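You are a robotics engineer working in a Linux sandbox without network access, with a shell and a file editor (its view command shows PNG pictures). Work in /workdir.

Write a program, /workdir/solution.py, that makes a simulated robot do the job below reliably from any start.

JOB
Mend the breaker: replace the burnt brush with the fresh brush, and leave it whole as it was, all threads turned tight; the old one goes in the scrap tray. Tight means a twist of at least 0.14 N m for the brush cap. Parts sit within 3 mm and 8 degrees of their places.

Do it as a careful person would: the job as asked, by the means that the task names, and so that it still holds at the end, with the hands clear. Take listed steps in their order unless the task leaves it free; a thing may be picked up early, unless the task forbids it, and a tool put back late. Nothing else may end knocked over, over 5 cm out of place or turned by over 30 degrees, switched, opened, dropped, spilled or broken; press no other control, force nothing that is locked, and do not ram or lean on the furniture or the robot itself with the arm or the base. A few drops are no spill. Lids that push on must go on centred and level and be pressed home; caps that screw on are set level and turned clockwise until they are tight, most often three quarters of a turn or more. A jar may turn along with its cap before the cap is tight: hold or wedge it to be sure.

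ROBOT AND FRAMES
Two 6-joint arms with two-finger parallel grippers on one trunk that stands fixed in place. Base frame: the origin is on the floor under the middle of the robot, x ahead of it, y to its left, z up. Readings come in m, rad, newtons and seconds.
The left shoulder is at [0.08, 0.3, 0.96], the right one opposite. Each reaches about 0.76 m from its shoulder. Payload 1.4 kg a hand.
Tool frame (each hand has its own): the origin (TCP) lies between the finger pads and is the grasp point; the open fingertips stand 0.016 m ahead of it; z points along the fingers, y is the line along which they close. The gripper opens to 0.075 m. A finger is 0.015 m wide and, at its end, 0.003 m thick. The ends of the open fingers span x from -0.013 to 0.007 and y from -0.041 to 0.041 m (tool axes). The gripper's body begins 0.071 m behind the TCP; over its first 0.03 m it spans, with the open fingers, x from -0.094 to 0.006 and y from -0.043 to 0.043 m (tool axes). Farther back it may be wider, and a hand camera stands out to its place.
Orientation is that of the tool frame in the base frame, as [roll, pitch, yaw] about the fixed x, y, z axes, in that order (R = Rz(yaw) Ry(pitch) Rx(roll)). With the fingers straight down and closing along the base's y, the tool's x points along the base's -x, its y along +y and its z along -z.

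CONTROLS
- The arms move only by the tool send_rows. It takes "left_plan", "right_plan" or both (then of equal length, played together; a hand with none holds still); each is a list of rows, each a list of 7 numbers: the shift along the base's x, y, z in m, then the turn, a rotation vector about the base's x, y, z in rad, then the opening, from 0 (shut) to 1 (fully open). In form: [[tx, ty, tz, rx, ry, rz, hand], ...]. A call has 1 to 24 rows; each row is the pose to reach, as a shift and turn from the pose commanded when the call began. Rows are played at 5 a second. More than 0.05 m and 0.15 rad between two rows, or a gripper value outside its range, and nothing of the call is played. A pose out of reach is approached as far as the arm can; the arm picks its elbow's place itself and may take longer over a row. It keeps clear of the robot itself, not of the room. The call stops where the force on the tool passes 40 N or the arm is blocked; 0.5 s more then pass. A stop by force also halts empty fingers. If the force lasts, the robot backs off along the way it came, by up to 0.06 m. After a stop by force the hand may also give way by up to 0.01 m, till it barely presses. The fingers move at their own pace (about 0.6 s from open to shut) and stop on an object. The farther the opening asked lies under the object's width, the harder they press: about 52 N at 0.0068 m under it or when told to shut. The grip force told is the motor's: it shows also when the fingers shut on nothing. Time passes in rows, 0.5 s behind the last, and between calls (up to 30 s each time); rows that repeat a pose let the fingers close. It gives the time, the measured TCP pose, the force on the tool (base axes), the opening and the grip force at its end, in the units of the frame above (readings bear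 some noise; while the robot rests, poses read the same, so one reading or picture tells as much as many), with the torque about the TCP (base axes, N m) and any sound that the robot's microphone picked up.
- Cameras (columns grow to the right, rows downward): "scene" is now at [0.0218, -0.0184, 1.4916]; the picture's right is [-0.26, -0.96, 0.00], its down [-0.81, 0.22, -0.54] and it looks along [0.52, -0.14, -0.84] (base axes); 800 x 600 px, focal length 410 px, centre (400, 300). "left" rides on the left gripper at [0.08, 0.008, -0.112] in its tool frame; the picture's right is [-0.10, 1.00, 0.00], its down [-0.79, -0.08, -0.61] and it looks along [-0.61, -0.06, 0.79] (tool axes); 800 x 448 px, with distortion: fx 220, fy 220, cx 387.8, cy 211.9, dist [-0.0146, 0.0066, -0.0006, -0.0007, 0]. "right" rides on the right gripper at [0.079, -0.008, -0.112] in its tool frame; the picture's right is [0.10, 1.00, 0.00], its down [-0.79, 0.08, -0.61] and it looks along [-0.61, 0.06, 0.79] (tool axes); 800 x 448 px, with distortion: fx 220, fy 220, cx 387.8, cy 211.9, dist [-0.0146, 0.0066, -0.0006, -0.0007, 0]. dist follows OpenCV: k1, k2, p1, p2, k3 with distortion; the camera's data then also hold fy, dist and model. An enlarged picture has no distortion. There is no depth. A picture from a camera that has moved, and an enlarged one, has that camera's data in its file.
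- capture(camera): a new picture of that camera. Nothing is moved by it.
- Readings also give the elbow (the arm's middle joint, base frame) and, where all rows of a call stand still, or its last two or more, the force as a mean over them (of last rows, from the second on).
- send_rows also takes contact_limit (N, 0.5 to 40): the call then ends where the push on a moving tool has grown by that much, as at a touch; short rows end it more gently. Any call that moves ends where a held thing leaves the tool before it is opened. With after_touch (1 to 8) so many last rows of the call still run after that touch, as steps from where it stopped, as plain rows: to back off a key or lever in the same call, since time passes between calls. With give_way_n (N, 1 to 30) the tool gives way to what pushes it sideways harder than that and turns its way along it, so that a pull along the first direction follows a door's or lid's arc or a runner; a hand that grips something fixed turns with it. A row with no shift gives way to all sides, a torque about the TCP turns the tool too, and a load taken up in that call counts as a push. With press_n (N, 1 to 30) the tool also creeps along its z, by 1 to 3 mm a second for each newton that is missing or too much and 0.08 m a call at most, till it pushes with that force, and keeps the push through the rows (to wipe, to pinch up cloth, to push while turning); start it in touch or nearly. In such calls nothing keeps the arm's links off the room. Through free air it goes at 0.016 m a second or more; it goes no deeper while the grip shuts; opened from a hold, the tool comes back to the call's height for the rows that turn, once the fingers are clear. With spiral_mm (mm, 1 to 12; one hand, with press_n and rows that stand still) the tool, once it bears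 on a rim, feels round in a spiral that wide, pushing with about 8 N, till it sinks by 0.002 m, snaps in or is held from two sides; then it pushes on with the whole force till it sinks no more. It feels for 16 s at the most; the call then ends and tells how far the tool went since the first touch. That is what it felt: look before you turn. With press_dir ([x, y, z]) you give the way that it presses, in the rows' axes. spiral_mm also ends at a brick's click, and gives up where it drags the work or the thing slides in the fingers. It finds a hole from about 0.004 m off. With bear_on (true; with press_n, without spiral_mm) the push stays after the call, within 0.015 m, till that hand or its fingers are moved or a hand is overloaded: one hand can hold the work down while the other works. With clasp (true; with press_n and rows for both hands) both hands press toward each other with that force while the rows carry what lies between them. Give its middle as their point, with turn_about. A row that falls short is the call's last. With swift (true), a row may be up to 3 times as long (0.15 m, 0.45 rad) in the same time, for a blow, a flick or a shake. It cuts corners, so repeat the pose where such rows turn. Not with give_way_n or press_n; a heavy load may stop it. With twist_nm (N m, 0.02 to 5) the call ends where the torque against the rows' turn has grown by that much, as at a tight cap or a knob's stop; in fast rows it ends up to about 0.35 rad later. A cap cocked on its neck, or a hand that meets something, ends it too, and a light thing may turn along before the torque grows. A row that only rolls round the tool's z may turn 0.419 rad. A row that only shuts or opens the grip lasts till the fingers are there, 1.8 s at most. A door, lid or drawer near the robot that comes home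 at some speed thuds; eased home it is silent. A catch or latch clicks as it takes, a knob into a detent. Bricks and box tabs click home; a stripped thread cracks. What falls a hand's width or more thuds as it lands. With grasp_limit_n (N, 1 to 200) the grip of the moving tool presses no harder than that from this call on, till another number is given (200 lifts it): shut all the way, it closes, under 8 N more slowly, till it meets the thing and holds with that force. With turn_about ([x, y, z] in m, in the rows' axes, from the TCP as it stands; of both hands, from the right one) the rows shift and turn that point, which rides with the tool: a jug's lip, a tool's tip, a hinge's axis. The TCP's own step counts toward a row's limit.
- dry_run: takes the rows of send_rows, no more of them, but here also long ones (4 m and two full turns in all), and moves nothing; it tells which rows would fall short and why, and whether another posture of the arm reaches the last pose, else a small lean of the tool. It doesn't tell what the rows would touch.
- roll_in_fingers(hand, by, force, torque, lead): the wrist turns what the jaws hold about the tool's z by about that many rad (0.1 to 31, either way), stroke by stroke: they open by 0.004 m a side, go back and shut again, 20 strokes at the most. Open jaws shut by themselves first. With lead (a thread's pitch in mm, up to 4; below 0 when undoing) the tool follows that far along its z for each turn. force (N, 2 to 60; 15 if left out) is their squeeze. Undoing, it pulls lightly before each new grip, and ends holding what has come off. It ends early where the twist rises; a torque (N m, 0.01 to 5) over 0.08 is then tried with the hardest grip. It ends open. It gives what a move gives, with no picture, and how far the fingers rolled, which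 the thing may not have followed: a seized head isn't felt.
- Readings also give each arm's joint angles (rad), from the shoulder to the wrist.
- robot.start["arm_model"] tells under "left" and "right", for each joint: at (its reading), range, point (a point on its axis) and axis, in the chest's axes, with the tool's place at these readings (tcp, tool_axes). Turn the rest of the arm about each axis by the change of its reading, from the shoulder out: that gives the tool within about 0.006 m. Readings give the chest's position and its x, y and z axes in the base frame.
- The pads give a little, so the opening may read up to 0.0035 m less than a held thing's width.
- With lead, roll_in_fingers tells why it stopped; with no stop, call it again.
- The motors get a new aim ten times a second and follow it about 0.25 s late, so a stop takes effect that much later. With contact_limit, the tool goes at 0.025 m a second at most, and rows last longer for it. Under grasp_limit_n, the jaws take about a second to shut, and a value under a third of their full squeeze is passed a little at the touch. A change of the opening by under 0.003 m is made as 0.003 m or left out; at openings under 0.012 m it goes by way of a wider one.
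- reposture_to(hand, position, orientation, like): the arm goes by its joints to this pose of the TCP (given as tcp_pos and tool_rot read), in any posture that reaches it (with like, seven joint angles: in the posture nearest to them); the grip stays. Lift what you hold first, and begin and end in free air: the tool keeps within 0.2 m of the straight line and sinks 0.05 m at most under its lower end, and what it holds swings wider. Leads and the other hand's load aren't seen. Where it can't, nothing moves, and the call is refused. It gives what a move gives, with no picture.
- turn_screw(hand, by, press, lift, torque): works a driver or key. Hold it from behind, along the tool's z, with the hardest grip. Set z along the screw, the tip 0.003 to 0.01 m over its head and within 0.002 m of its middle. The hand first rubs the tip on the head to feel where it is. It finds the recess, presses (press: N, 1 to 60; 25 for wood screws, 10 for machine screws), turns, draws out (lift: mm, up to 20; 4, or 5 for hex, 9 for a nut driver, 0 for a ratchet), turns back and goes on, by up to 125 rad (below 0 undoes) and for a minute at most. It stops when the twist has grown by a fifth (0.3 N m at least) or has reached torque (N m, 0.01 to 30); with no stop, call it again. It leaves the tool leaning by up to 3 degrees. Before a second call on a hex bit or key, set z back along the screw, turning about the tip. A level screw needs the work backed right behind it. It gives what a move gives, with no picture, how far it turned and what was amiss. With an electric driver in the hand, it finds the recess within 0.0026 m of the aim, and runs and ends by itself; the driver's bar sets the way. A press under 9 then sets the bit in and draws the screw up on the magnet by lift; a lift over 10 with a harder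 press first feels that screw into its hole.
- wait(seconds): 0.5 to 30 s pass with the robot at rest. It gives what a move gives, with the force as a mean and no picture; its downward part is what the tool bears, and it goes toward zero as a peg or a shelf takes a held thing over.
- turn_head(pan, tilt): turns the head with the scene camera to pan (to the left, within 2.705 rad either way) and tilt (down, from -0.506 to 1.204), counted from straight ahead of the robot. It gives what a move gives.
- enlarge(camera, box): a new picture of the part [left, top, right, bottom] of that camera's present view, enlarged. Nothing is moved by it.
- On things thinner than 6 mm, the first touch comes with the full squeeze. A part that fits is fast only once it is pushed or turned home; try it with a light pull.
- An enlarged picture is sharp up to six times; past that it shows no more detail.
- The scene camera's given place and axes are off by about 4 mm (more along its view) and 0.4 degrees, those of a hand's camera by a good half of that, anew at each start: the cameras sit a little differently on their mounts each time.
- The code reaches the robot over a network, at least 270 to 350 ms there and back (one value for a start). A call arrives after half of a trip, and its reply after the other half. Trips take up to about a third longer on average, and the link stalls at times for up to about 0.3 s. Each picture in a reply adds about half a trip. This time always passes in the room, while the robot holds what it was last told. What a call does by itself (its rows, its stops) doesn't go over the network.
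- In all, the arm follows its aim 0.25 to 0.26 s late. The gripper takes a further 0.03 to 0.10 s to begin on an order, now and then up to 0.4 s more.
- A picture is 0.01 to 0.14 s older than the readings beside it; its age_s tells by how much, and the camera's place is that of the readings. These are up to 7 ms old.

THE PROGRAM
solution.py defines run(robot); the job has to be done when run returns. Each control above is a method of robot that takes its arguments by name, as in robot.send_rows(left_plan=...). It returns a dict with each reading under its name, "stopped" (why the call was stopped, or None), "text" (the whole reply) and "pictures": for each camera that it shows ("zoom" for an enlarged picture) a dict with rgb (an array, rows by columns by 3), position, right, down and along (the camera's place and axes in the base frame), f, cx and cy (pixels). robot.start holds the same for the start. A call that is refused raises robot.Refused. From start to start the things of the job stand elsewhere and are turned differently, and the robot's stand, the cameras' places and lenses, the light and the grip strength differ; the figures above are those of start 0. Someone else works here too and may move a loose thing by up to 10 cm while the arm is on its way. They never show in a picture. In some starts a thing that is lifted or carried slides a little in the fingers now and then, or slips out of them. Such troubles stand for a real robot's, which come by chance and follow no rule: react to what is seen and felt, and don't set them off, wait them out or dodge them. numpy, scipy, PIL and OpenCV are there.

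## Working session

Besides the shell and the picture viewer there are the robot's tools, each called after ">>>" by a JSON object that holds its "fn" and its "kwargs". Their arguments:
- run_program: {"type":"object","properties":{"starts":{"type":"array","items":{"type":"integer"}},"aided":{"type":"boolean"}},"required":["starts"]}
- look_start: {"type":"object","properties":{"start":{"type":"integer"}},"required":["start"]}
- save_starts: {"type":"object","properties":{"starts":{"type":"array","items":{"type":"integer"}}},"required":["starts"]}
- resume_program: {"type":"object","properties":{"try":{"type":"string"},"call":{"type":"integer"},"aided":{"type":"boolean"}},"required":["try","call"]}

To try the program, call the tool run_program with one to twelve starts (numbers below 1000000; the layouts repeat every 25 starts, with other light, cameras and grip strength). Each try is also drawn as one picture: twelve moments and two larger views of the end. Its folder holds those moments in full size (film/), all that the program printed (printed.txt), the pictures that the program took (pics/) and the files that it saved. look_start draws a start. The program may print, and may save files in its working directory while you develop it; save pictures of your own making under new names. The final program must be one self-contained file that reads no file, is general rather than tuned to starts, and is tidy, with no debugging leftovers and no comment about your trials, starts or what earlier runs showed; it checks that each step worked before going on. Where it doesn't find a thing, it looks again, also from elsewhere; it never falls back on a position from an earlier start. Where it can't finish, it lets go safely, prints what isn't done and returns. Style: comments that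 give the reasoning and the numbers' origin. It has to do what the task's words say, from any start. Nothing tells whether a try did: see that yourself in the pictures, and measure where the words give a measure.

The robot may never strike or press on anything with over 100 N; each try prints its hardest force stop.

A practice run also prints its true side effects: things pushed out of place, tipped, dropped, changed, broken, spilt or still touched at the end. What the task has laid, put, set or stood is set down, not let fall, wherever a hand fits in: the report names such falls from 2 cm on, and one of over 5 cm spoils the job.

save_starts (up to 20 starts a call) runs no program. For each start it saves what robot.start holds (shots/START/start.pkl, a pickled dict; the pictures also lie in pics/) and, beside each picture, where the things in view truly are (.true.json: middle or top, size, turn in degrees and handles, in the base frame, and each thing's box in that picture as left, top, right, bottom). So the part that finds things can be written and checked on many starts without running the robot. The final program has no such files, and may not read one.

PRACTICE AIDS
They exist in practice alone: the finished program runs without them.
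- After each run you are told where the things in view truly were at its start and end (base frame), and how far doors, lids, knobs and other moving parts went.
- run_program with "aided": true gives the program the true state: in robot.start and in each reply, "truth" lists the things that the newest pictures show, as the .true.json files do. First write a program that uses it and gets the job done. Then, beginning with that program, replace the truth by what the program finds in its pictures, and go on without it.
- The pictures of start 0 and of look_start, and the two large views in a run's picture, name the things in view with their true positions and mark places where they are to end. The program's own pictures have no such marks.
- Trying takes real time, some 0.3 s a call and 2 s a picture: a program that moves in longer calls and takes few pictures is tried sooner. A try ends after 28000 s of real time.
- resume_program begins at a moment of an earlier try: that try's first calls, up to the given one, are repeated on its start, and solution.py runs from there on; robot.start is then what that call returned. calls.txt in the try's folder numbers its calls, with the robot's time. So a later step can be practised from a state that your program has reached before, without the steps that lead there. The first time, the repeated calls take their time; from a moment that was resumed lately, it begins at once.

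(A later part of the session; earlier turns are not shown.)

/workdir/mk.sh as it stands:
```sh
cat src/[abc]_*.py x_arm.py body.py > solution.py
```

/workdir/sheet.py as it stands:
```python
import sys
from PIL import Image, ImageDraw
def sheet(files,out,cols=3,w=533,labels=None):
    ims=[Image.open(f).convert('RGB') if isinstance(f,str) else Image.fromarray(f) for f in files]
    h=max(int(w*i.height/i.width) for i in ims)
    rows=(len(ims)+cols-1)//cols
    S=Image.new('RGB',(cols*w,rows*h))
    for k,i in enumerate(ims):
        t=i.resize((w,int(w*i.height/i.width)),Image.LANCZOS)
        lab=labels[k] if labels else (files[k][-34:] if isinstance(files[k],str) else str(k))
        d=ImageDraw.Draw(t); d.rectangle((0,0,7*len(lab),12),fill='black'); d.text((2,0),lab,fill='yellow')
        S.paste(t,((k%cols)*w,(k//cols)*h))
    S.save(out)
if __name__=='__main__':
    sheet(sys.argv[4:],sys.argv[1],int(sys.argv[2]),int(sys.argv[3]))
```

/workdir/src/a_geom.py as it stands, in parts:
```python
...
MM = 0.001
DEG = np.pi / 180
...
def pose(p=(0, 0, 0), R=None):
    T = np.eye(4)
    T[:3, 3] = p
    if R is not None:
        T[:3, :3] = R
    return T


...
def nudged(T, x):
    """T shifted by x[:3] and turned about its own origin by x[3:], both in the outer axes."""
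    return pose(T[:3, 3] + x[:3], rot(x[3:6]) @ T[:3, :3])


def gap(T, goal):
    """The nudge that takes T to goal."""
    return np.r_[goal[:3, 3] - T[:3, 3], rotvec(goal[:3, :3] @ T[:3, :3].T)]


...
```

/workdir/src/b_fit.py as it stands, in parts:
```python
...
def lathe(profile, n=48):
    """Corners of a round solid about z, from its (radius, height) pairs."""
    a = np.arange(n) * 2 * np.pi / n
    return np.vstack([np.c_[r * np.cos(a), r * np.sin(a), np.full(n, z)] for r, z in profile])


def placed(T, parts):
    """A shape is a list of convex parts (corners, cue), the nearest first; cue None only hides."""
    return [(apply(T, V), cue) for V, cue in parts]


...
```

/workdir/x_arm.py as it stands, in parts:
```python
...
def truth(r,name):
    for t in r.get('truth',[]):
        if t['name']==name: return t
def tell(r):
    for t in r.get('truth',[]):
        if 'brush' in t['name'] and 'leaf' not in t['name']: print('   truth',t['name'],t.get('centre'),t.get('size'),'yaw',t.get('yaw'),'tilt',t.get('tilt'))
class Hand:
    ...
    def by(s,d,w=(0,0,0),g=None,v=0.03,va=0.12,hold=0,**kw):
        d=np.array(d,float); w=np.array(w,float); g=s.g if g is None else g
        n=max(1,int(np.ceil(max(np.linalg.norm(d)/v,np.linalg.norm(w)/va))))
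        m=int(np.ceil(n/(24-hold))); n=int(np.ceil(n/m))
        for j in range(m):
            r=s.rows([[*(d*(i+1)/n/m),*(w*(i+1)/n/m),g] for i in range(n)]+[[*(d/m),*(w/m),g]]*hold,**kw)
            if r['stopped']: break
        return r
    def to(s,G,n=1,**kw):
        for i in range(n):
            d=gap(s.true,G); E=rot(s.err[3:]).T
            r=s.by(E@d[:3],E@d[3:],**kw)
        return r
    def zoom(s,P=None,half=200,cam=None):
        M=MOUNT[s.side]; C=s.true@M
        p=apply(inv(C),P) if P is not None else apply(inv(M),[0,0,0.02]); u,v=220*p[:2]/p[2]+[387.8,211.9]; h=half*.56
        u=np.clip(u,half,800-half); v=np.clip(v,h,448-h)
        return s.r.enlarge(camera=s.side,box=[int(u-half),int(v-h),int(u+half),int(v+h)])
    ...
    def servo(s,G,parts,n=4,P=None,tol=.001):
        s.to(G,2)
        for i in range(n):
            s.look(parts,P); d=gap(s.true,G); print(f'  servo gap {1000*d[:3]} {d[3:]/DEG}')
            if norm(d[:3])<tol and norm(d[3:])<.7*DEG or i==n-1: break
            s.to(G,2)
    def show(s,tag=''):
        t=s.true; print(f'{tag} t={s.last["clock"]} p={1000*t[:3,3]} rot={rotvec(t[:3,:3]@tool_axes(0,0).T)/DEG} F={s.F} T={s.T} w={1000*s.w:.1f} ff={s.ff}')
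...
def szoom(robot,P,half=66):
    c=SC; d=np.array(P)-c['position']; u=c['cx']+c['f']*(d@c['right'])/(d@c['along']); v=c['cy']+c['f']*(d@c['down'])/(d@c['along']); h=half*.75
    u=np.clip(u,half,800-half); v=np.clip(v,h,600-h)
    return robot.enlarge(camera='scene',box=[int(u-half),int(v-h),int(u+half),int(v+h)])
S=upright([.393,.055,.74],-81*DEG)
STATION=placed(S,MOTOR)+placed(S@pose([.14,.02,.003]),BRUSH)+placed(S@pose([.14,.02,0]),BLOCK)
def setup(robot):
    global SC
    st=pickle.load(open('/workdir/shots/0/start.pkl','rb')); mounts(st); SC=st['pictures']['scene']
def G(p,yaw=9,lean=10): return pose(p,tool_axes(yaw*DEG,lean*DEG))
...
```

>>> {"fn": "resume_program", "kwargs": {"try": "runs/006_start0", "call": 70, "aided": true}}

```text
start 0: the program ran to its end; ended at 232 s after 112 calls; force stops 0; side effects: none; picture: runs/007_start0/film.png
truly, at the start (base frame, m): fresh brush middle [0.435, -0.08, 0.765], turned -81.0 degrees; brush cover middle [0.393, 0.055, 0.866], turned -81.0 degrees; scrap top [0.288, -0.063, 0.744], turned -75.0 degrees; red tray middle [0.276, 0.376, 0.758], turned -81.0 degrees; scrap tray middle [0.288, -0.063, 0.754], turned -75.0 degrees; brush leaflet middle [0.622, 0.11, 0.873], turned -85.0 degrees
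truly, at the end (base frame, m): fresh brush middle [0.435, -0.08, 0.765], turned -81.0 degrees; brush cap middle [0.393, 0.055, 0.869], turned 149.0 degrees; brush cover middle [0.257, 0.118, 0.76], turned -82.0 degrees; scrap top [0.288, -0.063, 0.744], turned -75.0 degrees; scrap tray middle [0.288, -0.063, 0.754], turned -75.0 degrees; brush leaflet middle [0.622, 0.11, 0.873], turned -85.0 degrees; red tray middle [0.276, 0.376, 0.758], turned -81.0 degrees
.11 -70.52] F=[0.5 1.7 1.2] T=[ 0.02  0.24 -0.07] w=32.9 ff=35.5
turn -60 t=190.2 p=[389.87  54.9  872.15] rot=[ -5.07  -8.6  -59.99] F=[ 0.1  3.1 -1.1] T=[-0.22  0.34 -0.04] w=32.9 ff=35.3
turn -40 t=191.6 p=[390.17  54.35 871.93] rot=[ -3.73  -9.3  -40.16] F=[-3.8  3.9 -0.6] T=[-0.37  0.02 -0.05] w=32.9 ff=35.3
turn -10 t=193.4 p=[390.98  52.57 872.2 ] rot=[ -0.65  -9.48 -10.02] F=[-2.2  3.1 -1.6] T=[-0.53  0.17 -0.01] w=32.9 ff=35.9
turn 15 t=195.0 p=[393.    53.3  872.43] rot=[ 1.76 -9.23 15.12] F=[-4.6  3.1 -2.9] T=[-0.53 -0.19 -0.02] w=32.9 ff=35.4
turn 40 t=196.6 p=[394.22  53.82 872.65] rot=[ 4.4  -9.34 40.05] F=[-5.6  4.1 -2.7] T=[-0.72 -0.31 -0.06] w=32.9 ff=35.7
  look err [ -0.78 -14.16   4.09] [-2.5  -6.11  2.83] share 0.68 n 332
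    {'name': 'brush cap', 'centre': [0.393, 0.055, 0.868], 'size': [0.034, 0.034, 0.03], 'yaw': 29.0, 'tilt': 0, 'foot_top_z': [0.853, 0.883]}
pull t=198.9 p=[393.42  52.44 872.89] rot=[ 4.53 -8.61 40.05] F=[-3.8  2.9 -5.2] T=[-0.65 -0.54  0.01] w=33.1 ff=36.3
    {'name': 'brush cap', 'centre': [0.393, 0.055, 0.868], 'size': [0.034, 0.034, 0.03], 'yaw': 29.0, 'tilt': 0, 'foot_top_z': [0.853, 0.883]}
gripped t=210.5 p=[390.68  55.64 872.38] rot=[ -7.17  -7.92 -80.01] F=[ 1.5 -0.7 -0.5] T=[-0.06  0.24  0.01] w=32.9 ff=35.3
turn -70 t=211.7 p=[390.47  54.77 872.26] rot=[ -6.2   -8.39 -70.58] F=[-1.8  2.  -0.5] T=[-0.19  0.3  -0.02] w=32.9 ff=34.9
turn -60 t=213.1 p=[390.67  54.4  872.35] rot=[ -5.24  -8.78 -60.11] F=[-3.6  3.4 -0.8] T=[-0.3   0.06 -0.07] w=32.9 ff=35.1
turn -40 t=214.5 p=[391.27  54.15 872.43] rot=[ -3.53  -8.88 -39.81] F=[-2.5  3.8 -1.4] T=[-0.33  0.17 -0.05] w=32.9 ff=35.4
turn -10 t=216.3 p=[392.18  53.07 872.5 ] rot=[ -0.72  -9.08 -10.33] F=[-1.8  1.7 -1.2] T=[-0.58  0.14 -0.05] w=32.9 ff=35.5
turn 15 t=217.9 p=[393.4   53.7  872.63] rot=[ 1.94 -9.25 15.31] F=[-1.5  2.8  0.8] T=[-0.74 -0.09 -0.06] w=32.9 ff=35.9
turn 40 t=219.6 p=[394.92  54.62 872.95] rot=[ 4.72 -9.56 39.87] F=[-1.2  1.2 -0.2] T=[-0.64 -0.22 -0.01] w=32.9 ff=35.8
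  look err [ -0.86 -14.48   3.82] [-2.42 -6.12  2.83] share 0.69 n 335
    {'name': 'brush cap', 'centre': [0.393, 0.055, 0.869], 'size': [0.034, 0.034, 0.03], 'yaw': 148.0, 'tilt': 0, 'foot_top_z': [0.853, 0.884]}
pull t=221.8 p=[393.14  52.82 872.42] rot=[ 4.96 -8.98 39.87] F=[-4.9  2.9 -8.3] T=[-0.6  -0.43 -0.02] w=32.9 ff=35.9
    {'name': 'brush cap', 'centre': [0.393, 0.055, 0.869], 'size': [0.034, 0.034, 0.03], 'yaw': 149.0, 'tilt': 0, 'foot_top_z': [0.854, 0.884]}
```

```bash
cd /workdir; d=$(ls -d runs/* | tail -1); cat $d/printed.txt | cut -c1-150 | head -56; grep "'name'" $d/printed.txt | cut -c1-130; tail -1 $d/calls.txt
```

```text
  look err [ -0.87 -14.15   4.92] [-2.41 -6.31  2.71] share 0.72 n 344
  servo gap [ 0.07 -3.05 -1.72] [-0.01  0.43 -0.07]
  look err [ -0.18 -13.31   4.55] [-2.36 -6.34  2.86] share 0.70 n 332
  servo gap [-2.62 -1.19  1.05] [-0.07  0.33 -0.53]
  look err [  0.52 -12.28   4.45] [-2.23 -6.4   3.06] share 0.71 n 334
  servo gap [-1.52 -1.52  0.75] [-0.13  0.02 -0.45]
  look err [ -2.68 -13.34   4.39] [-2.49 -5.93  3.32] share 0.76 n 385
  servo gap [ 3.68  0.74 -0.89] [ 0.05 -0.5   0.01]
  look err [ -3.38 -14.91   4.65] [-2.71 -5.8   3.01] share 0.74 n 366
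  servo gap [ 0.58  2.51 -0.15] [ 0.56 -0.05  0.24]
  look err [ -3.52 -15.52   4.26] [-2.71 -5.62  3.04] share 0.74 n 364
  servo gap [-0.28  1.92  0.14] [ 0.33 -0.17  0.24]
  look err [ -5.18 -13.28   4.65] [-2.73 -5.27  3.26] share 0.66 n 287
  servo gap [-1.72 -4.12  0.25] [-0.01  0.61 -0.54]
  look err [ -5.4  -14.41   4.16] [-3.07 -5.39  2.87] share 0.66 n 284
  servo gap [3.3  1.71 1.14] [ 0.2  -0.59  0.67]
  look err [ -7.13 -14.75   4.83] [-3.01 -5.32  2.75] share 0.66 n 286
  servo gap [ 0.03  2.25 -0.33] [0.09 0.12 0.42]
  look err [ -7.03 -11.55   5.16] [-2.12 -5.2   3.16] share 0.62 n 232
  servo gap [ 0.33 -5.05 -0.06] [-1.37 -0.42 -0.22]
  look err [ -7.91 -12.31   5.14] [-1.89 -5.02  2.93] share 0.57 n 208
  servo gap [0.61 1.61 1.46] [-0.13 -0.2   0.28]
  look err [ -7.92 -12.06   5.68] [-1.99 -4.98  2.81] share 0.55 n 198
  servo gap [1.02 1.16 0.22] [0.33 0.06 0.35]
gripped t=119.1 p=[391.68  54.24 871.88] rot=[ -7.47  -8.47 -80.14] F=[ 1.2 -1.8 -0.3] T=[ 0.05 -0.11  0.02] w=33.1 ff=35.8
turn -70 t=120.3 p=[392.27  54.37 871.76] rot=[ -6.37  -9.01 -71.79] F=[0.8 1.1 0.1] T=[-0.11  0.2  -0.25] w=33.1 ff=35.8
turn -60 t=121.5 p=[392.47  54.1  871.95] rot=[ -5.44  -9.25 -59.43] F=[-1.2  0.3 -2.6] T=[ 0.04 -0.03 -0.1 ] w=33.1 ff=36.0
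turn -40 t=122.9 p=[392.57  53.35 872.33] rot=[ -3.75  -9.49 -39.41] F=[-2.2  0.6 -0.8] T=[-0.05 -0.05 -0.05] w=33.1 ff=36.3
turn -10 t=124.7 p=[394.38  53.57 872.1 ] rot=[-0.94 -9.57 -9.93] F=[-1.5  0.5 -0.1] T=[-0.04 -0.12 -0.06] w=33.1 ff=36.2
turn 15 t=126.3 p=[394.8   54.9  872.03] rot=[ 1.28 -9.56 15.38] F=[ 1.7 -1.6  0.9] T=[-0.05 -0.02 -0.08] w=33.1 ff=35.8
turn 40 t=127.9 p=[395.32  56.72 872.75] rot=[ 4.05 -9.58 40.14] F=[0.3 0.6 0.1] T=[-0.47 -0.32 -0.09] w=33.1 ff=35.9
  look err [  0.05 -14.67   4.07] [-2.64 -6.34  2.75] share 0.74 n 364
    {'name': 'brush cap', 'centre': [0.393, 0.055, 0.867], 'size': [0.034, 0.034, 0.03], 'yaw': 39.0, 'tilt': 0, 'foot_top_z': [0.852, 0.882]}
pull t=130.1 p=[394.55  54.63 872.67] rot=[ 3.85 -9.19 40.14] F=[-1.2 -0.1 -6.7] T=[-0.1   0.02 -0.04] w=33.1 ff=36.6
    {'name': 'brush cap', 'centre': [0.393, 0.055, 0.867], 'size': [0.034, 0.034, 0.03], 'yaw': 39.0, 'tilt': 0, 'foot_top_z': [0.852, 0.882]}
gripped t=142.0 p=[390.98  53.64 874.98] rot=[ -7.78  -8.57 -79.82] F=[0.1 1.3 1.3] T=[-0.06 -0.03  0.02] w=33.1 ff=35.4
turn -70 t=143.2 p=[391.87  54.27 875.06] rot=[ -6.53  -8.98 -70.66] F=[0.6 0.5 1. ] T=[-0.18  0.11 -0.04] w=33.1 ff=35.7
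turn -60 t=144.4 p=[391.17  53.   874.95] rot=[ -5.45  -9.26 -60.52] F=[-2.   3.8  0.4] T=[-0.25  0.19 -0.06] w=33.1 ff=35.5
turn -40 t=146.0 p=[392.37  53.45 875.03] rot=[ -3.67  -9.27 -39.7 ] F=[-2.1  2.8  0.3] T=[-0.23  0.08 -0.08] w=33.1 ff=35.4
turn -10 t=147.8 p=[393.88  53.47 875.2 ] rot=[ -1.13  -9.16 -10.36] F=[ 0.  -0.6  2.8] T=[-0.11 -0.03 -0.08] w=33.1 ff=35.7
turn 15 t=149.4 p=[394.8   54.7  874.73] rot=[ 1.35 -9.63 14.99] F=[ 0.5 -0.5  3.5] T=[-0.04  0.1  -0.03] w=33.1 ff=35.2
turn 40 t=151.0 p=[395.82  56.12 875.25] rot=[ 3.32 -9.6  40.06] F=[ 2.8 -1.4  3.6] T=[ 0.09  0.18 -0.03] w=33.1 ff=35.7
  look err [ -0.67 -14.23   4.53] [-2.43 -6.16  2.76] share 0.71 n 347
    {'name': 'brush cap', 'centre': [0.393, 0.055, 0.867], 'size': [0.034, 0.034, 0.03], 'yaw': 159.0, 'tilt': 0, 'foot_top_z': [0.852, 0.882]}
pull t=153.2 p=[393.53  54.27 875.63] rot=[ 3.57 -9.13 40.3 ] F=[-1.4  0.2 -4.3] T=[-0.02  0.   -0.08] w=33.1 ff=35.7
    {'name': 'brush cap', 'centre': [0.393, 0.055, 0.867], 'size': [0.034, 0.034, 0.03], 'yaw': 160.0, 'tilt': 0, 'foot_top_z': [0.852, 0.882]}
gripped t=164.9 p=[389.58  57.74 873.28] rot=[ -6.7   -7.74 -80.03] F=[0.7 0.  0.3] T=[-0.02  0.04  0.02] w=33.1 ff=35.6
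turn -70 t=166.1 p=[389.47  56.97 873.36] rot=[ -5.99  -7.76 -71.09] F=[-3.3  3.4  0.3] T=[-0.12 -0.08 -0.12] w=33.1 ff=35.2
turn -60 t=167.3 p=[388.87  56.   873.85] rot=[ -5.04  -7.95 -59.59] F=[-3.9  3.3  0.6] T=[-0.07  0.02 -0.01] w=33.1 ff=35.3
turn -40 t=168.7 p=[388.17  54.55 873.53] rot=[ -3.47  -8.59 -40.33] F=[-2.2  3.2 -0.3] T=[-0.23  0.26 -0.03] w=33.1 ff=35.7
turn -10 t=170.5 p=[389.98  53.57 873.2 ] rot=[ -0.42  -8.93 -10.09] F=[-4.1  2.7  0.9] T=[-0.54  0.15 -0.02] w=33.1 ff=35.9
turn 15 t=172.2 p=[391.3   52.6  873.43] rot=[ 2.39 -9.16 14.89] F=[-2.9  2.4  0.9] T=[-0.63 -0.1  -0.06] w=33.3 ff=36.2
turn 40 t=173.8 p=[393.72  52.82 873.55] rot=[ 4.93 -9.84 39.45] F=[-3.7  2.1 -1.9] T=[-0.44 -0.15 -0.03] w=33.3 ff=35.9
  look err [ -1.74 -14.27   3.95] [-2.44 -6.06  2.69] share 0.72 n 352
    {'name': 'brush cap', 'centre': [0.393, 0.055, 0.868], 'size': [0.034, 0.034, 0.03], 'yaw': -81.0, 'tilt': 0, 'foot_top_z': [0.853, 0.883]}
pull t=176.0 p=[391.66  50.73 873.55] rot=[ 4.99 -9.27 39.24] F=[-7.8  4.8 -6.1] T=[-0.64 -0.51 -0.02] w=33.3 ff=36.7
    {'name': 'brush cap', 'centre': [0.393, 0.055, 0.867], 'size': [0.034, 0.034, 0.03], 'yaw': 39.0, 'tilt': 0, 'foot_top_z': [0.
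    {'name': 'brush cap', 'centre': [0.393, 0.055, 0.867], 'size': [0.034, 0.034, 0.03], 'yaw': 39.0, 'tilt': 0, 'foot_top_z': [0.
    {'name': 'brush cap', 'centre': [0.393, 0.055, 0.867], 'size': [0.034, 0.034, 0.03], 'yaw': 159.0, 'tilt': 0, 'foot_top_z': [0
    {'name': 'brush cap', 'centre': [0.393, 0.055, 0.867], 'size': [0.034, 0.034, 0.03], 'yaw': 160.0, 'tilt': 0, 'foot_top_z': [0
    {'name': 'brush cap', 'centre': [0.393, 0.055, 0.868], 'size': [0.034, 0.034, 0.03], 'yaw': -81.0, 'tilt': 0, 'foot_top_z': [0
    {'name': 'brush cap', 'centre': [0.393, 0.055, 0.868], 'size': [0.034, 0.034, 0.03], 'yaw': -81.0, 'tilt': 0, 'foot_top_z': [0
    {'name': 'brush cap', 'centre': [0.393, 0.055, 0.868], 'size': [0.034, 0.034, 0.03], 'yaw': 29.0, 'tilt': 0, 'foot_top_z': [0.
    {'name': 'brush cap', 'centre': [0.393, 0.055, 0.868], 'size': [0.034, 0.034, 0.03], 'yaw': 29.0, 'tilt': 0, 'foot_top_z': [0.
    {'name': 'brush cap', 'centre': [0.393, 0.055, 0.869], 'size': [0.034, 0.034, 0.03], 'yaw': 148.0, 'tilt': 0, 'foot_top_z': [0
    {'name': 'brush cap', 'centre': [0.393, 0.055, 0.869], 'size': [0.034, 0.034, 0.03], 'yaw': 149.0, 'tilt': 0, 'foot_top_z': [0
182 231.4 s send_rows
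```

```bash
cd /workdir; cat > body.py <<'E'
CAP=[(lathe([(0.017,0),(0.017,.027),(.0155,.03)]),'dark')]
def run(robot):
    setup(robot); L=Hand(robot,'left',[-7.5,-12,5,-2,-5,2.9]); L.g=.7
    cap=placed(S@pose([0,0,.114]),CAP); P=C+[0,0.02,.82]
    errs={40:[-.7,-14.2,4.3,-2.4,-6.2,2.8],0:[-3,-14.5,4.4,-2.7,-5.7,3],-40:[-6,-14,4.6,-3,-5.3,2.9],-80:[-7.5,-12,5,-2,-5,2.9]}
    def at(y): 
        ks=sorted(errs); return np.array([np.interp(y,ks,[errs[k][i] for k in ks]) for i in range(6)])*([MM]*3+[DEG]*3)
    off=False
    for stroke in range(5):
        L.servo(G(C+[0,0,.874],-80,10),cap+STATION,3,P)
        L.by([0,0,0],g=0,hold=3,grasp_limit_n=40); L.show('gripped')
        L.by([0,0,.007],v=.003); prev=nudged(G(C,-80,10),-at(-80))
        for y in (-60,-40,-20,0,20,40):
            nx=nudged(G(C,y,10),-at(y)); d=gap(prev,nx); prev=nx; L.err=at(y)
            L.by(d[:3],d[3:]); L.show(f'turn {y}'); t=truth(L.zoom(None,150),'brush cap'); print('   ',t['centre'],t['yaw'],t['tilt'])
            if t['centre'][2]>.873: off=True; break
        if off: break
        L.by([0,0,-.006]); L.by([0,0,0],g=.7,hold=2)
        L.err=at(-80); L.to(G(C+[0,0,.874],-80,10),1)
    L.by([0,0,.05],v=.005); tell(L.zoom(None,100))
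    L.to(G(C+[0,0,.93]),2);  tell(L.zoom(None,100))
    L.to(G([.31,.2,.93],-20,0),1); L.to(G([.29,.2,.79],-50,0),2); L.show('low'); tell(L.zoom(None,200))
    L.by([0,0,-.04],v=.004,contact_limit=5); L.show('down'); tell(L.zoom(None,200))
    L.by([0,0,0],g=.7,hold=4); L.by([0,0,.16]); tell(szoom(robot,C+[0,0,.86]))
    for yaw,lean in((9,35),(-70,5),(9,10)):
        L.servo(G(C+[0,0,.90],yaw,lean),STATION,2,C+[0,0.02,.80],.002); tell(L.zoom(C+[0,0,.86],67))
E
sh mk.sh
```

```text
(no output)
```

>>> {"fn": "resume_program", "kwargs": {"try": "runs/007_start0", "call": 182, "aided": true}}

```text
start 0: the program ran to its end; ended at 419 s after 159 calls; force stops 0; side effects: none; picture: runs/008_start0/film.png
truly, at the start (base frame, m): fresh brush middle [0.435, -0.08, 0.765], turned -81.0 degrees; brush cover middle [0.393, 0.055, 0.866], turned -81.0 degrees; scrap top [0.288, -0.063, 0.744], turned -75.0 degrees; red tray middle [0.276, 0.376, 0.758], turned -81.0 degrees; scrap tray middle [0.288, -0.063, 0.754], turned -75.0 degrees; brush leaflet middle [0.622, 0.11, 0.873], turned -85.0 degrees
truly, at the end (base frame, m): fresh brush middle [0.435, -0.08, 0.765], turned -81.0 degrees; brush cap middle [0.393, 0.055, 0.871], turned -78.0 degrees; brush cover middle [0.257, 0.118, 0.76], turned -82.0 degrees; scrap top [0.288, -0.063, 0.744], turned -75.0 degrees; scrap tray middle [0.288, -0.063, 0.754], turned -75.0 degrees; brush leaflet middle [0.622, 0.11, 0.873], turned -85.0 degrees; red tray middle [0.276, 0.376, 0.758], turned -81.0 degrees
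, 0.03] yaw -58.0 tilt 0
   truth brush cover [0.257, 0.118, 0.76] [0.051, 0.051, 0.04] yaw -82.0 tilt 0
  STOP stopped in row 4 (left hand): the force on the tool changed by as much as was asked; the commanded pose now lies on the row's line, as far along as the tool got
  NOTE ["stopped in row 4 (left hand): the force on the tool changed by as much as was asked; the commanded pose now lies on the row's line, as far along as the tool got"]
down t=391.4 p=[276.5 219.2 811.1] rot=[  4.75   3.22 -47.5 ] F=[-0.6  1.6  0.9] T=[0.04 0.01 0.04] w=53.0 ff=0.0
   truth fresh brush [0.435, -0.08, 0.765] [0.017, 0.01, 0.044] yaw -81.0 tilt 0
   truth brush cap [0.393, 0.055, 0.871] [0.034, 0.034, 0.03] yaw -58.0 tilt 0
   truth brush cover [0.257, 0.118, 0.76] [0.051, 0.051, 0.04] yaw -82.0 tilt 0
   truth fresh brush [0.435, -0.08, 0.765] [0.017, 0.01, 0.044] yaw -81.0 tilt 0
   truth brush cap [0.393, 0.055, 0.871] [0.034, 0.034, 0.03] yaw -58.0 tilt 0
   truth brush cover [0.257, 0.118, 0.76] [0.051, 0.051, 0.04] yaw -82.0 tilt 0
  look err [ -6.94 -16.79  13.86] [-4.9  -4.78  2.86] share 0.78 n 247
  servo gap [ -4.66  11.89 -10.16] [ 3.47  1.17 -0.06]
  look err [ -6.41 -16.64  12.84] [-4.76 -4.87  3.02] share 0.71 n 245
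  servo gap [ 1.81 -4.66  2.26] [-0.59 -0.35 -0.24]
   truth fresh brush [0.435, -0.08, 0.765] [0.017, 0.01, 0.044] yaw -81.0 tilt 0
   truth brush cap [0.393, 0.055, 0.871] [0.034, 0.034, 0.03] yaw -78.0 tilt 0
   truth brush cover [0.257, 0.118, 0.76] [0.051, 0.051, 0.04] yaw -82.0 tilt 0
  look err [ -8.38 -14.12   2.71] [-2.47 -5.22  2.94] share 0.59 n 210
  servo gap [ 2.08 -1.18 10.49] [-2.07  0.37  0.27]
  look err [ -7.93 -14.38   3.44] [-2.27 -5.05  2.85] share 0.57 n 191
  servo gap [-1.47  1.68  1.86] [-0.25 -0.3   0.28]
   truth fresh brush [0.435, -0.08, 0.765] [0.017, 0.01, 0.044] yaw -81.0 tilt 0
   truth brush cap [0.393, 0.055, 0.871] [0.034, 0.034, 0.03] yaw -78.0 tilt 0
   truth brush cover [0.257, 0.118, 0.76] [0.051, 0.051, 0.04] yaw -82.0 tilt 0
  look err [ -3.35 -15.64   5.21] [-2.5  -5.94  2.85] share 0.76 n 375
  servo gap [-4.55  1.34 -1.51] [ 0.41  0.91 -0.03]
  look err [ -3.06 -15.43   4.92] [-2.5  -6.06  2.88] share 0.78 n 386
  servo gap [-0.74 -1.67 -0.32] [-0.15  0.13 -0.03]
   truth fresh brush [0.435, -0.08, 0.765] [0.017, 0.01, 0.044] yaw -81.0 tilt 0
   truth brush cap [0.393, 0.055, 0.871] [0.034, 0.034, 0.03] yaw -78.0 tilt 0
   truth brush cover [0.257, 0.118, 0.76] [0.051, 0.051, 0.04] yaw -82.0 tilt 0
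```

```bash
cd /workdir; d=$(ls -d runs/* | tail -1); cat $d/printed.txt | cut -c1-150 | grep -v "look err\|servo gap\|fresh" | head -40; tail -1 $d/calls.txt;  python3 sheet.py v/a.png 2 700 $(ls $d/pics/*zoom.png | tail -14 | sed -n '2p;4p;5p;8p;11p;14p')
```

```text
gripped t=241.4 p=[392.17  52.3  876.09] rot=[ -7.16  -8.59 -79.75] F=[0.  0.  0.1] T=[-0.01 -0.01 -0.01] w=32.9 ff=35.5
turn -60 t=244.2 p=[393.25  51.7  875.1 ] rot=[ -5.13  -9.54 -61.46] F=[ 0.7  1.3 -5. ] T=[-0.09  0.47 -0.02] w=32.9 ff=35.3
    [0.393, 0.055, 0.869] 167.0 0
turn -40 t=246.1 p=[393.6  51.3 875.3] rot=[ -3.47  -9.99 -41.06] F=[-1.4  3.3 -3. ] T=[-0.47  0.26 -0.06] w=32.9 ff=36.1
    [0.393, 0.055, 0.869] -172.0 0
turn -20 t=247.9 p=[394.5   51.75 875.6 ] rot=[ -1.51 -10.13 -20.88] F=[ 0.1  2.8 -3. ] T=[-0.39  0.21 -0.07] w=32.9 ff=35.8
    [0.393, 0.055, 0.869] -152.0 0
turn 0 t=249.8 p=[395.4  52.5 875.7] rot=[  0.47 -10.12  -0.85] F=[ 0.2  2.9 -0.9] T=[-0.52  0.06 -0.02] w=32.9 ff=35.7
    [0.393, 0.055, 0.869] -132.0 0
turn 20 t=251.6 p=[394.85  53.25 875.85] rot=[ 2.51 -9.92 18.88] F=[-1.2  2.8 -3.6] T=[-0.6  -0.1  -0.08] w=32.9 ff=36.1
    [0.393, 0.055, 0.869] -112.0 0
turn 40 t=253.4 p=[394.8  53.8 876.2] rot=[ 4.5  -9.44 38.96] F=[-1.5  3.2 -2.7] T=[-0.6  -0.31 -0.03] w=32.9 ff=35.9
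    [0.393, 0.055, 0.869] -92.0 0
  STOP stopped in row 2 (left hand): the held thing left the tool; the commanded pose is now the measured one
  NOTE ['stopped in row 2 (left hand): the held thing left the tool; the commanded pose is now the measured one']
gripped t=270.4 p=[391.76  53.51 874.86] rot=[ -6.88  -7.61 -79.24] F=[ 0.3 -0.4 -0.2] T=[-0.01 -0.03  0.04] w=32.9 ff=35.8
turn -60 t=273.3 p=[392.95  52.5  873.2 ] rot=[ -3.65  -6.15 -60.18] F=[ 2.3  0.2 -2.7] T=[-0.06  0.21 -0.07] w=32.9 ff=35.8
    [0.393, 0.055, 0.869] -72.0 0
turn -40 t=275.3 p=[393.2  51.6 873.4] rot=[ -2.79  -6.89 -40.16] F=[ 2.4 -0.5 -3. ] T=[-0.24  0.34 -0.05] w=32.9 ff=36.1
    [0.393, 0.055, 0.869] -52.0 0
turn -20 t=277.1 p=[394.1   51.75 873.5 ] rot=[ -1.35  -6.87 -20.28] F=[ 1.3  1.8 -1.8] T=[-0.4   0.15 -0.02] w=32.9 ff=36.1
    [0.393, 0.055, 0.869] -32.0 0
turn 0 t=279.0 p=[394.7  52.1 873.8] rot=[-0.04 -6.81 -0.13] F=[4.1 0.1 1.2] T=[-0.23  0.17 -0.03] w=32.9 ff=35.9
    [0.393, 0.055, 0.869] -12.0 0
turn 20 t=280.9 p=[394.55  52.85 873.25] rot=[ 1.43 -6.98 19.95] F=[1.2 2.5 0. ] T=[-0.07  0.14 -0.08] w=32.9 ff=36.2
    [0.393, 0.055, 0.869] 8.0 0
turn 40 t=282.8 p=[394.6  53.1 873.4] rot=[ 2.98 -6.61 39.62] F=[1.3 1.4 0. ] T=[-0.46 -0.31 -0.07] w=32.9 ff=36.3
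    [0.393, 0.055, 0.87] 28.0 0
gripped t=295.3 p=[391.34  54.19 873.86] rot=[ -6.99  -7.75 -79.88] F=[1.8 0.6 0.2] T=[0.   0.05 0.04] w=32.9 ff=36.1
turn -60 t=298.2 p=[391.35  54.   874.6 ] rot=[ -5.46  -8.93 -61.33] F=[-2.3  2.6 -5.5] T=[-0.16  0.1  -0.08] w=32.9 ff=35.2
    [0.393, 0.055, 0.87] 47.0 0
turn -40 t=300.1 p=[391.7  52.9 875.1] rot=[ -3.65  -9.48 -41.2 ] F=[ 2.4  1.  -5.2] T=[-0.42  0.28 -0.03] w=32.9 ff=36.0
    [0.393, 0.055, 0.87] 67.0 0
turn -20 t=301.9 p=[392.2   52.75 875.3 ] rot=[ -1.71  -9.69 -21.31] F=[ 3.3  2.1 -1. ] T=[-0.5   0.33 -0.05] w=32.9 ff=35.5
    [0.393, 0.055, 0.87] 87.0 0
turn 0 t=303.8 p=[392.8  52.6 875.2] rot=[ 0.08 -9.62 -1.31] F=[ 1.7  1.3 -0.3] T=[-0.59 -0.02 -0.05] w=32.9 ff=35.9
    [0.393, 0.055, 0.87] 107.0 0
turn 20 t=305.6 p=[392.85  52.55 875.65] rot=[ 2.   -9.61 18.64] F=[ 2.2  1.9 -1.9] T=[-0.72 -0.18 -0.06] w=32.9 ff=35.7
    [0.393, 0.055, 0.87] 127.0 0
turn 40 t=307.6 p=[392.5  52.4 875.3] rot=[ 4.28 -9.32 38.99] F=[-0.8  3.9 -2.1] T=[-0.63 -0.27 -0.08] w=32.9 ff=35.8
341 419.2 s enlarge
```

```bash
cd /workdir; d=$(ls -d runs/* | tail -1); cat $d/printed.txt | cut -c1-170 | grep -v "look err\|servo gap\|fresh\|cover" | sed -n '41,82p'; sed -n '12,22p' $d/calls.txt; grep -n "" $d/calls.txt | sed -n '200,222p' | tr '\n' ';'
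```

```text
    [0.393, 0.055, 0.87] 148.0 0
gripped t=324.7 p=[391.05  54.62 873.84] rot=[ -6.97  -7.82 -79.82] F=[-1.7  1.  -0.1] T=[-0.05 -0.07  0.01] w=42.9 ff=36.0
turn -60 t=327.5 p=[394.75  50.9  869.8 ] rot=[ -2.59  -5.64 -68.84] F=[-5.7  2.7 -3.4] T=[ 0.12 -0.45 -1.3 ] w=42.8 ff=35.2
    [0.393, 0.055, 0.87] 148.0 0
turn -40 t=329.9 p=[400.9  46.4 870. ] rot=[ -1.09  -8.44 -43.64] F=[ 0.8  0.3 -2.3] T=[-0.01 -0.01 -0.39] w=39.3 ff=34.3
    [0.393, 0.055, 0.87] 148.0 0
  STOP stopped in row 3 (left hand): the held thing left the tool; the commanded pose is now the measured one
  NOTE ['stopped in row 3 (left hand): the held thing left the tool; the commanded pose is now the measured one']
turn -20 t=333.0 p=[419.2   43.15 871.5 ] rot=[ -0.95 -12.44 -19.86] F=[0.  0.1 0.2] T=[ 0.   -0.02  0.04] w=0.0 ff=39.8
    [0.393, 0.055, 0.87] 131.0 0
turn 0 t=334.9 p=[420.5  44.8 871.5] rot=[  1.24 -12.68  -0.41] F=[ 0.4  1.1 -0.8] T=[-0.03  0.   -0.02] w=0.0 ff=39.6
    [0.393, 0.055, 0.87] 131.0 0
turn 20 t=336.8 p=[420.25  43.45 873.55] rot=[  2.82 -12.93  19.36] F=[-0.4  1.6  0.1] T=[-0.06  0.01 -0.02] w=0.0 ff=40.3
    [0.393, 0.055, 0.87] 131.0 0
turn 40 t=338.6 p=[418.4  42.4 874. ] rot=[  4.19 -11.84  39.61] F=[-1.6  1.7 -0.6] T=[-0.04 -0.02 -0.03] w=0.0 ff=40.0
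    [0.393, 0.055, 0.87] 131.0 0
gripped t=356.1 p=[391.83  54.09 874.16] rot=[ -7.42  -8.46 -79.68] F=[-0.7  0.2 -0.3] T=[-0.07  0.13 -0.03] w=42.9 ff=36.5
  STOP stopped in row 3 (left hand): the held thing left the tool; the commanded pose is now the measured one
  NOTE ['stopped in row 3 (left hand): the held thing left the tool; the commanded pose is now the measured one']
turn -60 t=359.4 p=[393.65  52.9  873.3 ] rot=[ -2.69  -7.07 -61.32] F=[-0.4  0.1  0. ] T=[-0.05  0.12  0.03] w=33.1 ff=35.5
    [0.393, 0.055, 0.87] -157.0 0
turn -40 t=361.3 p=[394.5  52.7 873.4] rot=[ -2.05  -7.63 -42.  ] F=[-2.2  1.4 -1.9] T=[-0.1   0.   -0.05] w=33.1 ff=36.6
    [0.393, 0.055, 0.87] -138.0 0
turn -20 t=363.1 p=[395.6   53.05 874.1 ] rot=[ -0.6   -7.69 -22.05] F=[1.2 1.2 0.4] T=[-0.19  0.1  -0.04] w=33.1 ff=35.7
    [0.393, 0.055, 0.87] -118.0 0
turn 0 t=365.0 p=[395.4  52.3 874.2] rot=[ 0.95 -7.38 -2.16] F=[-0.6  2.7  0.2] T=[-0.37 -0.13 -0.04] w=33.1 ff=35.6
    [0.393, 0.055, 0.871] -98.0 0
turn 20 t=366.8 p=[395.25  53.25 874.15] rot=[ 2.16 -7.28 18.23] F=[ 2.8 -1.2  1.4] T=[-0.07  0.04 -0.03] w=33.1 ff=35.8
    [0.393, 0.055, 0.871] -78.0 0
turn 40 t=368.8 p=[395.6  53.9 874.4] rot=[ 3.85 -6.84 38.1 ] F=[ 1.4 -0.4  1.1] T=[ 0.   -0.04 -0.02] w=33.1 ff=36.0
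    [0.393, 0.055, 0.871] -58.0 1
   truth brush cap [0.393, 0.055, 0.871] [0.034, 0.034, 0.03] yaw -58.0 tilt 0
   truth brush cap [0.393, 0.055, 0.871] [0.034, 0.034, 0.03] yaw -58.0 tilt 0
low t=389.4 p=[278.2 215.6 807.1] rot=[  3.19   2.32 -48.08] F=[-10.5   5.8  27.8] T=[-1.03 -2.45  0.1 ] w=52.6 ff=0.1
   truth brush cap [0.393, 0.055, 0.871] [0.034, 0.034, 0.03] yaw -58.0 tilt 0
  STOP stopped in row 4 (left hand): the force on the tool changed by as much as was asked; the commanded pose now lies on the row's line, as far along as the tool got
  NOTE ["stopped in row 4 (left hand): the force on the tool changed by as much as was asked; the commanded pose now lies on the row's line, as far along as the tool got"
down t=391.4 p=[276.5 219.2 811.1] rot=[  4.75   3.22 -47.5 ] F=[-0.6  1.6  0.9] T=[0.04 0.01 0.04] w=53.0 ff=0.0
   truth brush cap [0.393, 0.055, 0.871] [0.034, 0.034, 0.03] yaw -58.0 tilt 0
   truth brush cap [0.393, 0.055, 0.871] [0.034, 0.034, 0.03] yaw -58.0 tilt 0
   truth brush cap [0.393, 0.055, 0.871] [0.034, 0.034, 0.03] yaw -78.0 tilt 0
   truth brush cap [0.393, 0.055, 0.871] [0.034, 0.034, 0.03] yaw -78.0 tilt 0
12 13.1 s send_rows
13 13.3 s enlarge
14 14.7 s send_rows
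15 15.7 s send_rows
16 16.0 s enlarge
17 17.4 s send_rows
18 18.4 s send_rows
19 18.6 s enlarge
20 20.0 s send_rows
21 21.0 s send_rows
22 21.3 s enlarge
200:200 249.8 s send_rows;201:201 250.0 s enlarge;202:202 251.6 s send_rows;203:203 251.9 s enlarge;204:204 253.4 s send_rows;205:205 253.7 s enlarge;206:206 254.9 s send_rows;207:207 256.5 s send_rows;208:208 260.9 s send_rows;209:209 261.9 s send_rows;210:210 262.9 s send_rows;211:211 263.2 s enlarge;212:212 264.5 s send_rows;213:213 265.5 s send_rows;214:214 265.8 s enlarge;215:215 267.0 s send_rows;216:216 268.0 s send_rows;217:217 268.3 s enlarge;218:218 270.4 s send_rows;219:219 271.8 s send_rows;220:220 273.3 s send_rows;221:221 273.6 s enlarge;222:222 275.3 s send_rows;
```

```bash
cd /workdir; d=$(ls -d runs/* | tail -1); cat $d/printed.txt | cut -c1-170 | grep "look err\|servo gap\|gripped" | head -36; ls $d/pics | grep zoom.png | tr '\n' ' '
```

```text
  look err [ -7.34 -10.84   5.86] [-2.2  -4.84  3.11] share 0.58 n 213
  servo gap [ 0.34 -1.56  2.54] [-0.14 -0.33 -0.1 ]
  look err [ -7.11 -10.77   6.05] [-2.42 -4.82  3.03] share 0.57 n 209
  servo gap [ 0.21  1.07 -1.75] [0.33 0.11 0.01]
  look err [ -7.33 -11.4    6.19] [-2.38 -4.79  3.12] share 0.58 n 212
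  servo gap [-2.27  2.7  -1.89] [0.33 0.79 0.04]
gripped t=241.4 p=[392.17  52.3  876.09] rot=[ -7.16  -8.59 -79.75] F=[0.  0.  0.1] T=[-0.01 -0.01 -0.01] w=32.9 ff=35.5
  look err [-7.4  -9.95  9.17] [-4.1  -4.97  2.95] share 0.52 n 188
  servo gap [-0.1  -0.65 -5.17] [2.57 0.02 0.38]
  look err [ -7.79 -10.03   8.49] [-4.98 -4.99  3.02] share 0.50 n 173
  servo gap [ 2.29 -0.57  0.61] [ 0.42 -0.21  0.12]
  look err [ -7.64 -10.49   7.26] [-4.39 -5.02  3.01] share 0.51 n 190
  servo gap [-0.76  0.99  0.54] [-0.57 -0.08 -0.31]
gripped t=270.4 p=[391.76  53.51 874.86] rot=[ -6.88  -7.61 -79.24] F=[ 0.3 -0.4 -0.2] T=[-0.01 -0.03  0.04] w=32.9 ff=35.8
  look err [ -7.16 -11.61   4.46] [-1.54 -4.92  3.11] share 0.58 n 214
  servo gap [ 0.06  0.31 -0.16] [-0.45 -0.08  0.05]
gripped t=295.3 p=[391.34  54.19 873.86] rot=[ -6.99  -7.75 -79.88] F=[1.8 0.6 0.2] T=[0.   0.05 0.04] w=32.9 ff=36.1
  look err [-6.87 -9.18  8.57] [-4.31 -4.94  3.06] share 0.51 n 184
  servo gap [ 0.97 -3.72 -3.87] [ 2.12 -0.52  0.3 ]
  look err [-7.41 -9.67  9.54] [-5.55 -4.75  3.1 ] share 0.55 n 200
  servo gap [-0.19  2.27 -1.04] [1.3  0.04 0.26]
  look err [-8.15 -9.68  8.94] [-5.45 -4.97  2.89] share 0.53 n 188
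  servo gap [0.25 0.58 0.06] [-0.03  0.41  0.01]
gripped t=324.7 p=[391.05  54.62 873.84] rot=[ -6.97  -7.82 -79.82] F=[-1.7  1.  -0.1] T=[-0.05 -0.07  0.01] w=42.9 ff=36.0
  look err [ -8.61 -10.62   8.58] [-4.23 -4.93  2.74] share 0.50 n 180
  servo gap [ 1.31 -3.28 -2.38] [ 2.31 -0.33  0.32]
  look err [ -7.51 -10.08   8.31] [-4.73 -4.86  3.  ] share 0.55 n 203
  servo gap [-2.19  1.38 -0.01] [ 0.66 -0.05 -0.04]
  look err [ -7.67 -10.11   9.06] [-5.37 -4.89  3.05] share 0.56 n 205
  servo gap [-1.13  0.71 -0.26] [ 0.75  0.08 -0.01]
gripped t=356.1 p=[391.83  54.09 874.16] rot=[ -7.42  -8.46 -79.68] F=[-0.7  0.2 -0.3] T=[-0.07  0.13 -0.03] w=42.9 ff=36.5
  look err [ -6.94 -16.79  13.86] [-4.9  -4.78  2.86] share 0.78 n 247
  servo gap [ -4.66  11.89 -10.16] [ 3.47  1.17 -0.06]
  look err [ -6.41 -16.64  12.84] [-4.76 -4.87  3.02] share 0.71 n 245
  servo gap [ 1.81 -4.66  2.26] [-0.59 -0.35 -0.24]
  look err [ -8.38 -14.12   2.71] [-2.47 -5.22  2.94] share 0.59 n 210
219_zoom.png 222_zoom.png 225_zoom.png 230_zoom.png 232_zoom.png 234_zoom.png 236_zoom.png 238_zoom.png 240_zoom.png 247_zoom.png 250_zoom.png 253_zoom.png 258_zoom.png 260_zoom.png 262_zoom.png 264_zoom.png 266_zoom.png 268_zoom.png 275_zoom.png 279_zoom.png 281_zoom.png 284_zoom.png 286_zoom.png 288_zoom.png 290_zoom.png 296_zoom.png 300_zoom.png 303_zoom.png 307_zoom.png 309_zoom.png 311_zoom.png 313_zoom.png 316_zoom.png 318_zoom.png 324_zoom.png 327_zoom.png 330_zoom.png 335_zoom.png 337_zoom.png 339_zoom.png 341_zoom.png 343_zoom.png 345_zoom.png 351_zoom.png 354_zoom.png 358_zoom.png 360_zoom.png 363_zoom.png 367_zoom.png 370_zoom.png 371_zoom.png 374_zoom.png 377_zoom.png 378_zoom.png 381_zoom.png 384_zoom.png 385_zoom.png 
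```

```bash
cd /workdir; cat > body.py <<'E'
CAP=[(lathe([(0.017,0),(0.017,.027),(.0155,.03)]),'dark')]
def run(robot):
    setup(robot); L=Hand(robot,'left',[-3,-15.4,4.9,-2.5,-6,2.9]); L.g=.7
    cap=placed(S@pose([0,0,.116]),CAP); P=C+[0,0.02,.82]
    L.servo(G(C+[0,0,.876],9,10),cap+STATION,3,P)
    L.by([0,0,0],g=0,hold=3,grasp_limit_n=30); L.show('gripped')
    L.by([0,0,.006]); L.by([0,0,0],[0,0,.6]); L.show('turned')
    for i in range(4): L.by([0,0,.008],v=.003); L.show('up')
    tell(L.zoom(None,100))
    L.to(G(C+[0,0,.93]),2);  tell(L.zoom(None,100))
    L.to(G([.30,.36,.93]),1); L.to(G([.30,.36,.785]),2); L.show('low'); tell(L.zoom(None,200))
    L.by([0,0,-.04],v=.004,contact_limit=8); L.show('down'); tell(L.zoom(None,200))
    L.by([0,0,0],g=.7,hold=4); L.by([0,0,.16]); tell(szoom(robot,C+[0,0,.86]))
    L.to(G(C+[0,0,.93]),1)
    for yaw,lean in((9,35),(-70,5),(9,10)):
        L.servo(G(C+[0,0,.905],yaw,lean),STATION,2,C+[0,0.02,.80],.002); tell(L.zoom(C+[0,0,.86],67))
E
sh mk.sh
```

```text
(no output)
```

>>> {"fn": "resume_program", "kwargs": {"try": "runs/008_start0", "call": 341, "aided": true}}

```text
start 0: the program ran to its end; ended at 481 s after 51 calls; force stops 0; side effects: none; picture: runs/009_start0/film.png
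truly, at the start (base frame, m): fresh brush middle [0.435, -0.08, 0.765], turned -81.0 degrees; brush cover middle [0.393, 0.055, 0.866], turned -81.0 degrees; scrap top [0.288, -0.063, 0.744], turned -75.0 degrees; red tray middle [0.276, 0.376, 0.758], turned -81.0 degrees; scrap tray middle [0.288, -0.063, 0.754], turned -75.0 degrees; brush leaflet middle [0.622, 0.11, 0.873], turned -85.0 degrees
truly, at the end (base frame, m): fresh brush middle [0.435, -0.08, 0.765], turned -81.0 degrees; brush cap middle [0.296, 0.379, 0.759], turned -76.0 degrees; brush cover middle [0.257, 0.118, 0.76], turned -82.0 degrees; burnt brush middle [0.393, 0.055, 0.854], turned -81.0 degrees; scrap top [0.288, -0.063, 0.744], turned -75.0 degrees; scrap tray middle [0.288, -0.063, 0.754], turned -75.0 degrees; brush leaflet middle [0.622, 0.11, 0.873], turned -85.0 degrees; red tray middle [0.276, 0.376, 0.758], turned -81.0 degrees
e tool changed by as much as was asked; the commanded pose now lies on the row's line, as far along as the tool got"]
down t=450.9 p=[295.04 360.09 764.43] rot=[  0.52 -10.05   8.89] F=[-0.5  0.3  1.5] T=[-0.02 -0.04  0.01] w=33.1 ff=30.2
   truth fresh brush [0.435, -0.08, 0.765] [0.017, 0.01, 0.044] yaw -81.0 tilt 0
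   truth brush cap [0.296, 0.379, 0.76] [0.034, 0.034, 0.03] yaw -76.0 tilt 4
   truth brush cover [0.257, 0.118, 0.76] [0.051, 0.051, 0.04] yaw -82.0 tilt 0
   truth fresh brush [0.435, -0.08, 0.765] [0.017, 0.01, 0.044] yaw -81.0 tilt 0
   truth brush cap [0.296, 0.379, 0.759] [0.034, 0.034, 0.03] yaw -76.0 tilt 0
   truth brush cover [0.257, 0.118, 0.76] [0.051, 0.051, 0.04] yaw -82.0 tilt 0
   truth burnt brush [0.393, 0.055, 0.854] [0.017, 0.01, 0.044] yaw -81.0 tilt 0
  look err [ -5.24 -15.42  13.48] [-4.62 -4.92  3.2 ] share 0.77 n 238
  servo gap [ 1.64  2.52 -9.58] [ 2.39 -1.15 -0.  ]
  look err [ -5.57 -15.35  13.55] [-4.96 -4.9   3.12] share 0.77 n 244
  servo gap [ 1.57 -0.75 -3.35] [ 0.48  0.6  -0.04]
   truth fresh brush [0.435, -0.08, 0.765] [0.017, 0.01, 0.044] yaw -81.0 tilt 0
   truth brush cap [0.296, 0.379, 0.759] [0.034, 0.034, 0.03] yaw -76.0 tilt 0
   truth brush cover [0.257, 0.118, 0.76] [0.051, 0.051, 0.04] yaw -82.0 tilt 0
   truth burnt brush [0.393, 0.055, 0.854] [0.017, 0.01, 0.044] yaw -81.0 tilt 0
  look err [ -8.64 -14.5    2.8 ] [-2.53 -5.27  2.84] share 0.65 n 228
  servo gap [ 3.04  0.6  11.  ] [-2.4   0.26  0.64]
  look err [ -8.5  -14.14   3.31] [-2.19 -5.14  2.83] share 0.63 n 214
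  servo gap [-0.8  -0.26  4.09] [-0.47 -0.72 -0.21]
   truth fresh brush [0.435, -0.08, 0.765] [0.017, 0.01, 0.044] yaw -81.0 tilt 0
   truth brush cap [0.296, 0.379, 0.759] [0.034, 0.034, 0.03] yaw -76.0 tilt 0
   truth brush cover [0.257, 0.118, 0.76] [0.051, 0.051, 0.04] yaw -82.0 tilt 0
   truth burnt brush [0.393, 0.055, 0.854] [0.017, 0.01, 0.044] yaw -81.0 tilt 0
  look err [ -3.15 -15.67   5.38] [-2.47 -6.01  2.91] share 0.78 n 376
  servo gap [-5.95 -0.43 -3.18] [-0.34  1.11 -0.12]
  look err [ -2.88 -15.38   4.58] [-2.37 -6.02  2.93] share 0.79 n 387
  servo gap [ 0.18 -0.92  1.02] [ 0.18 -0.19 -0.17]
   truth fresh brush [0.435, -0.08, 0.765] [0.017, 0.01, 0.044] yaw -81.0 tilt 0
   truth brush cap [0.296, 0.379, 0.759] [0.034, 0.034, 0.03] yaw -76.0 tilt 0
   truth brush cover [0.257, 0.118, 0.76] [0.051, 0.051, 0.04] yaw -82.0 tilt 0
   truth burnt brush [0.393, 0.055, 0.854] [0.017, 0.01, 0.044] yaw -81.0 tilt 0
```

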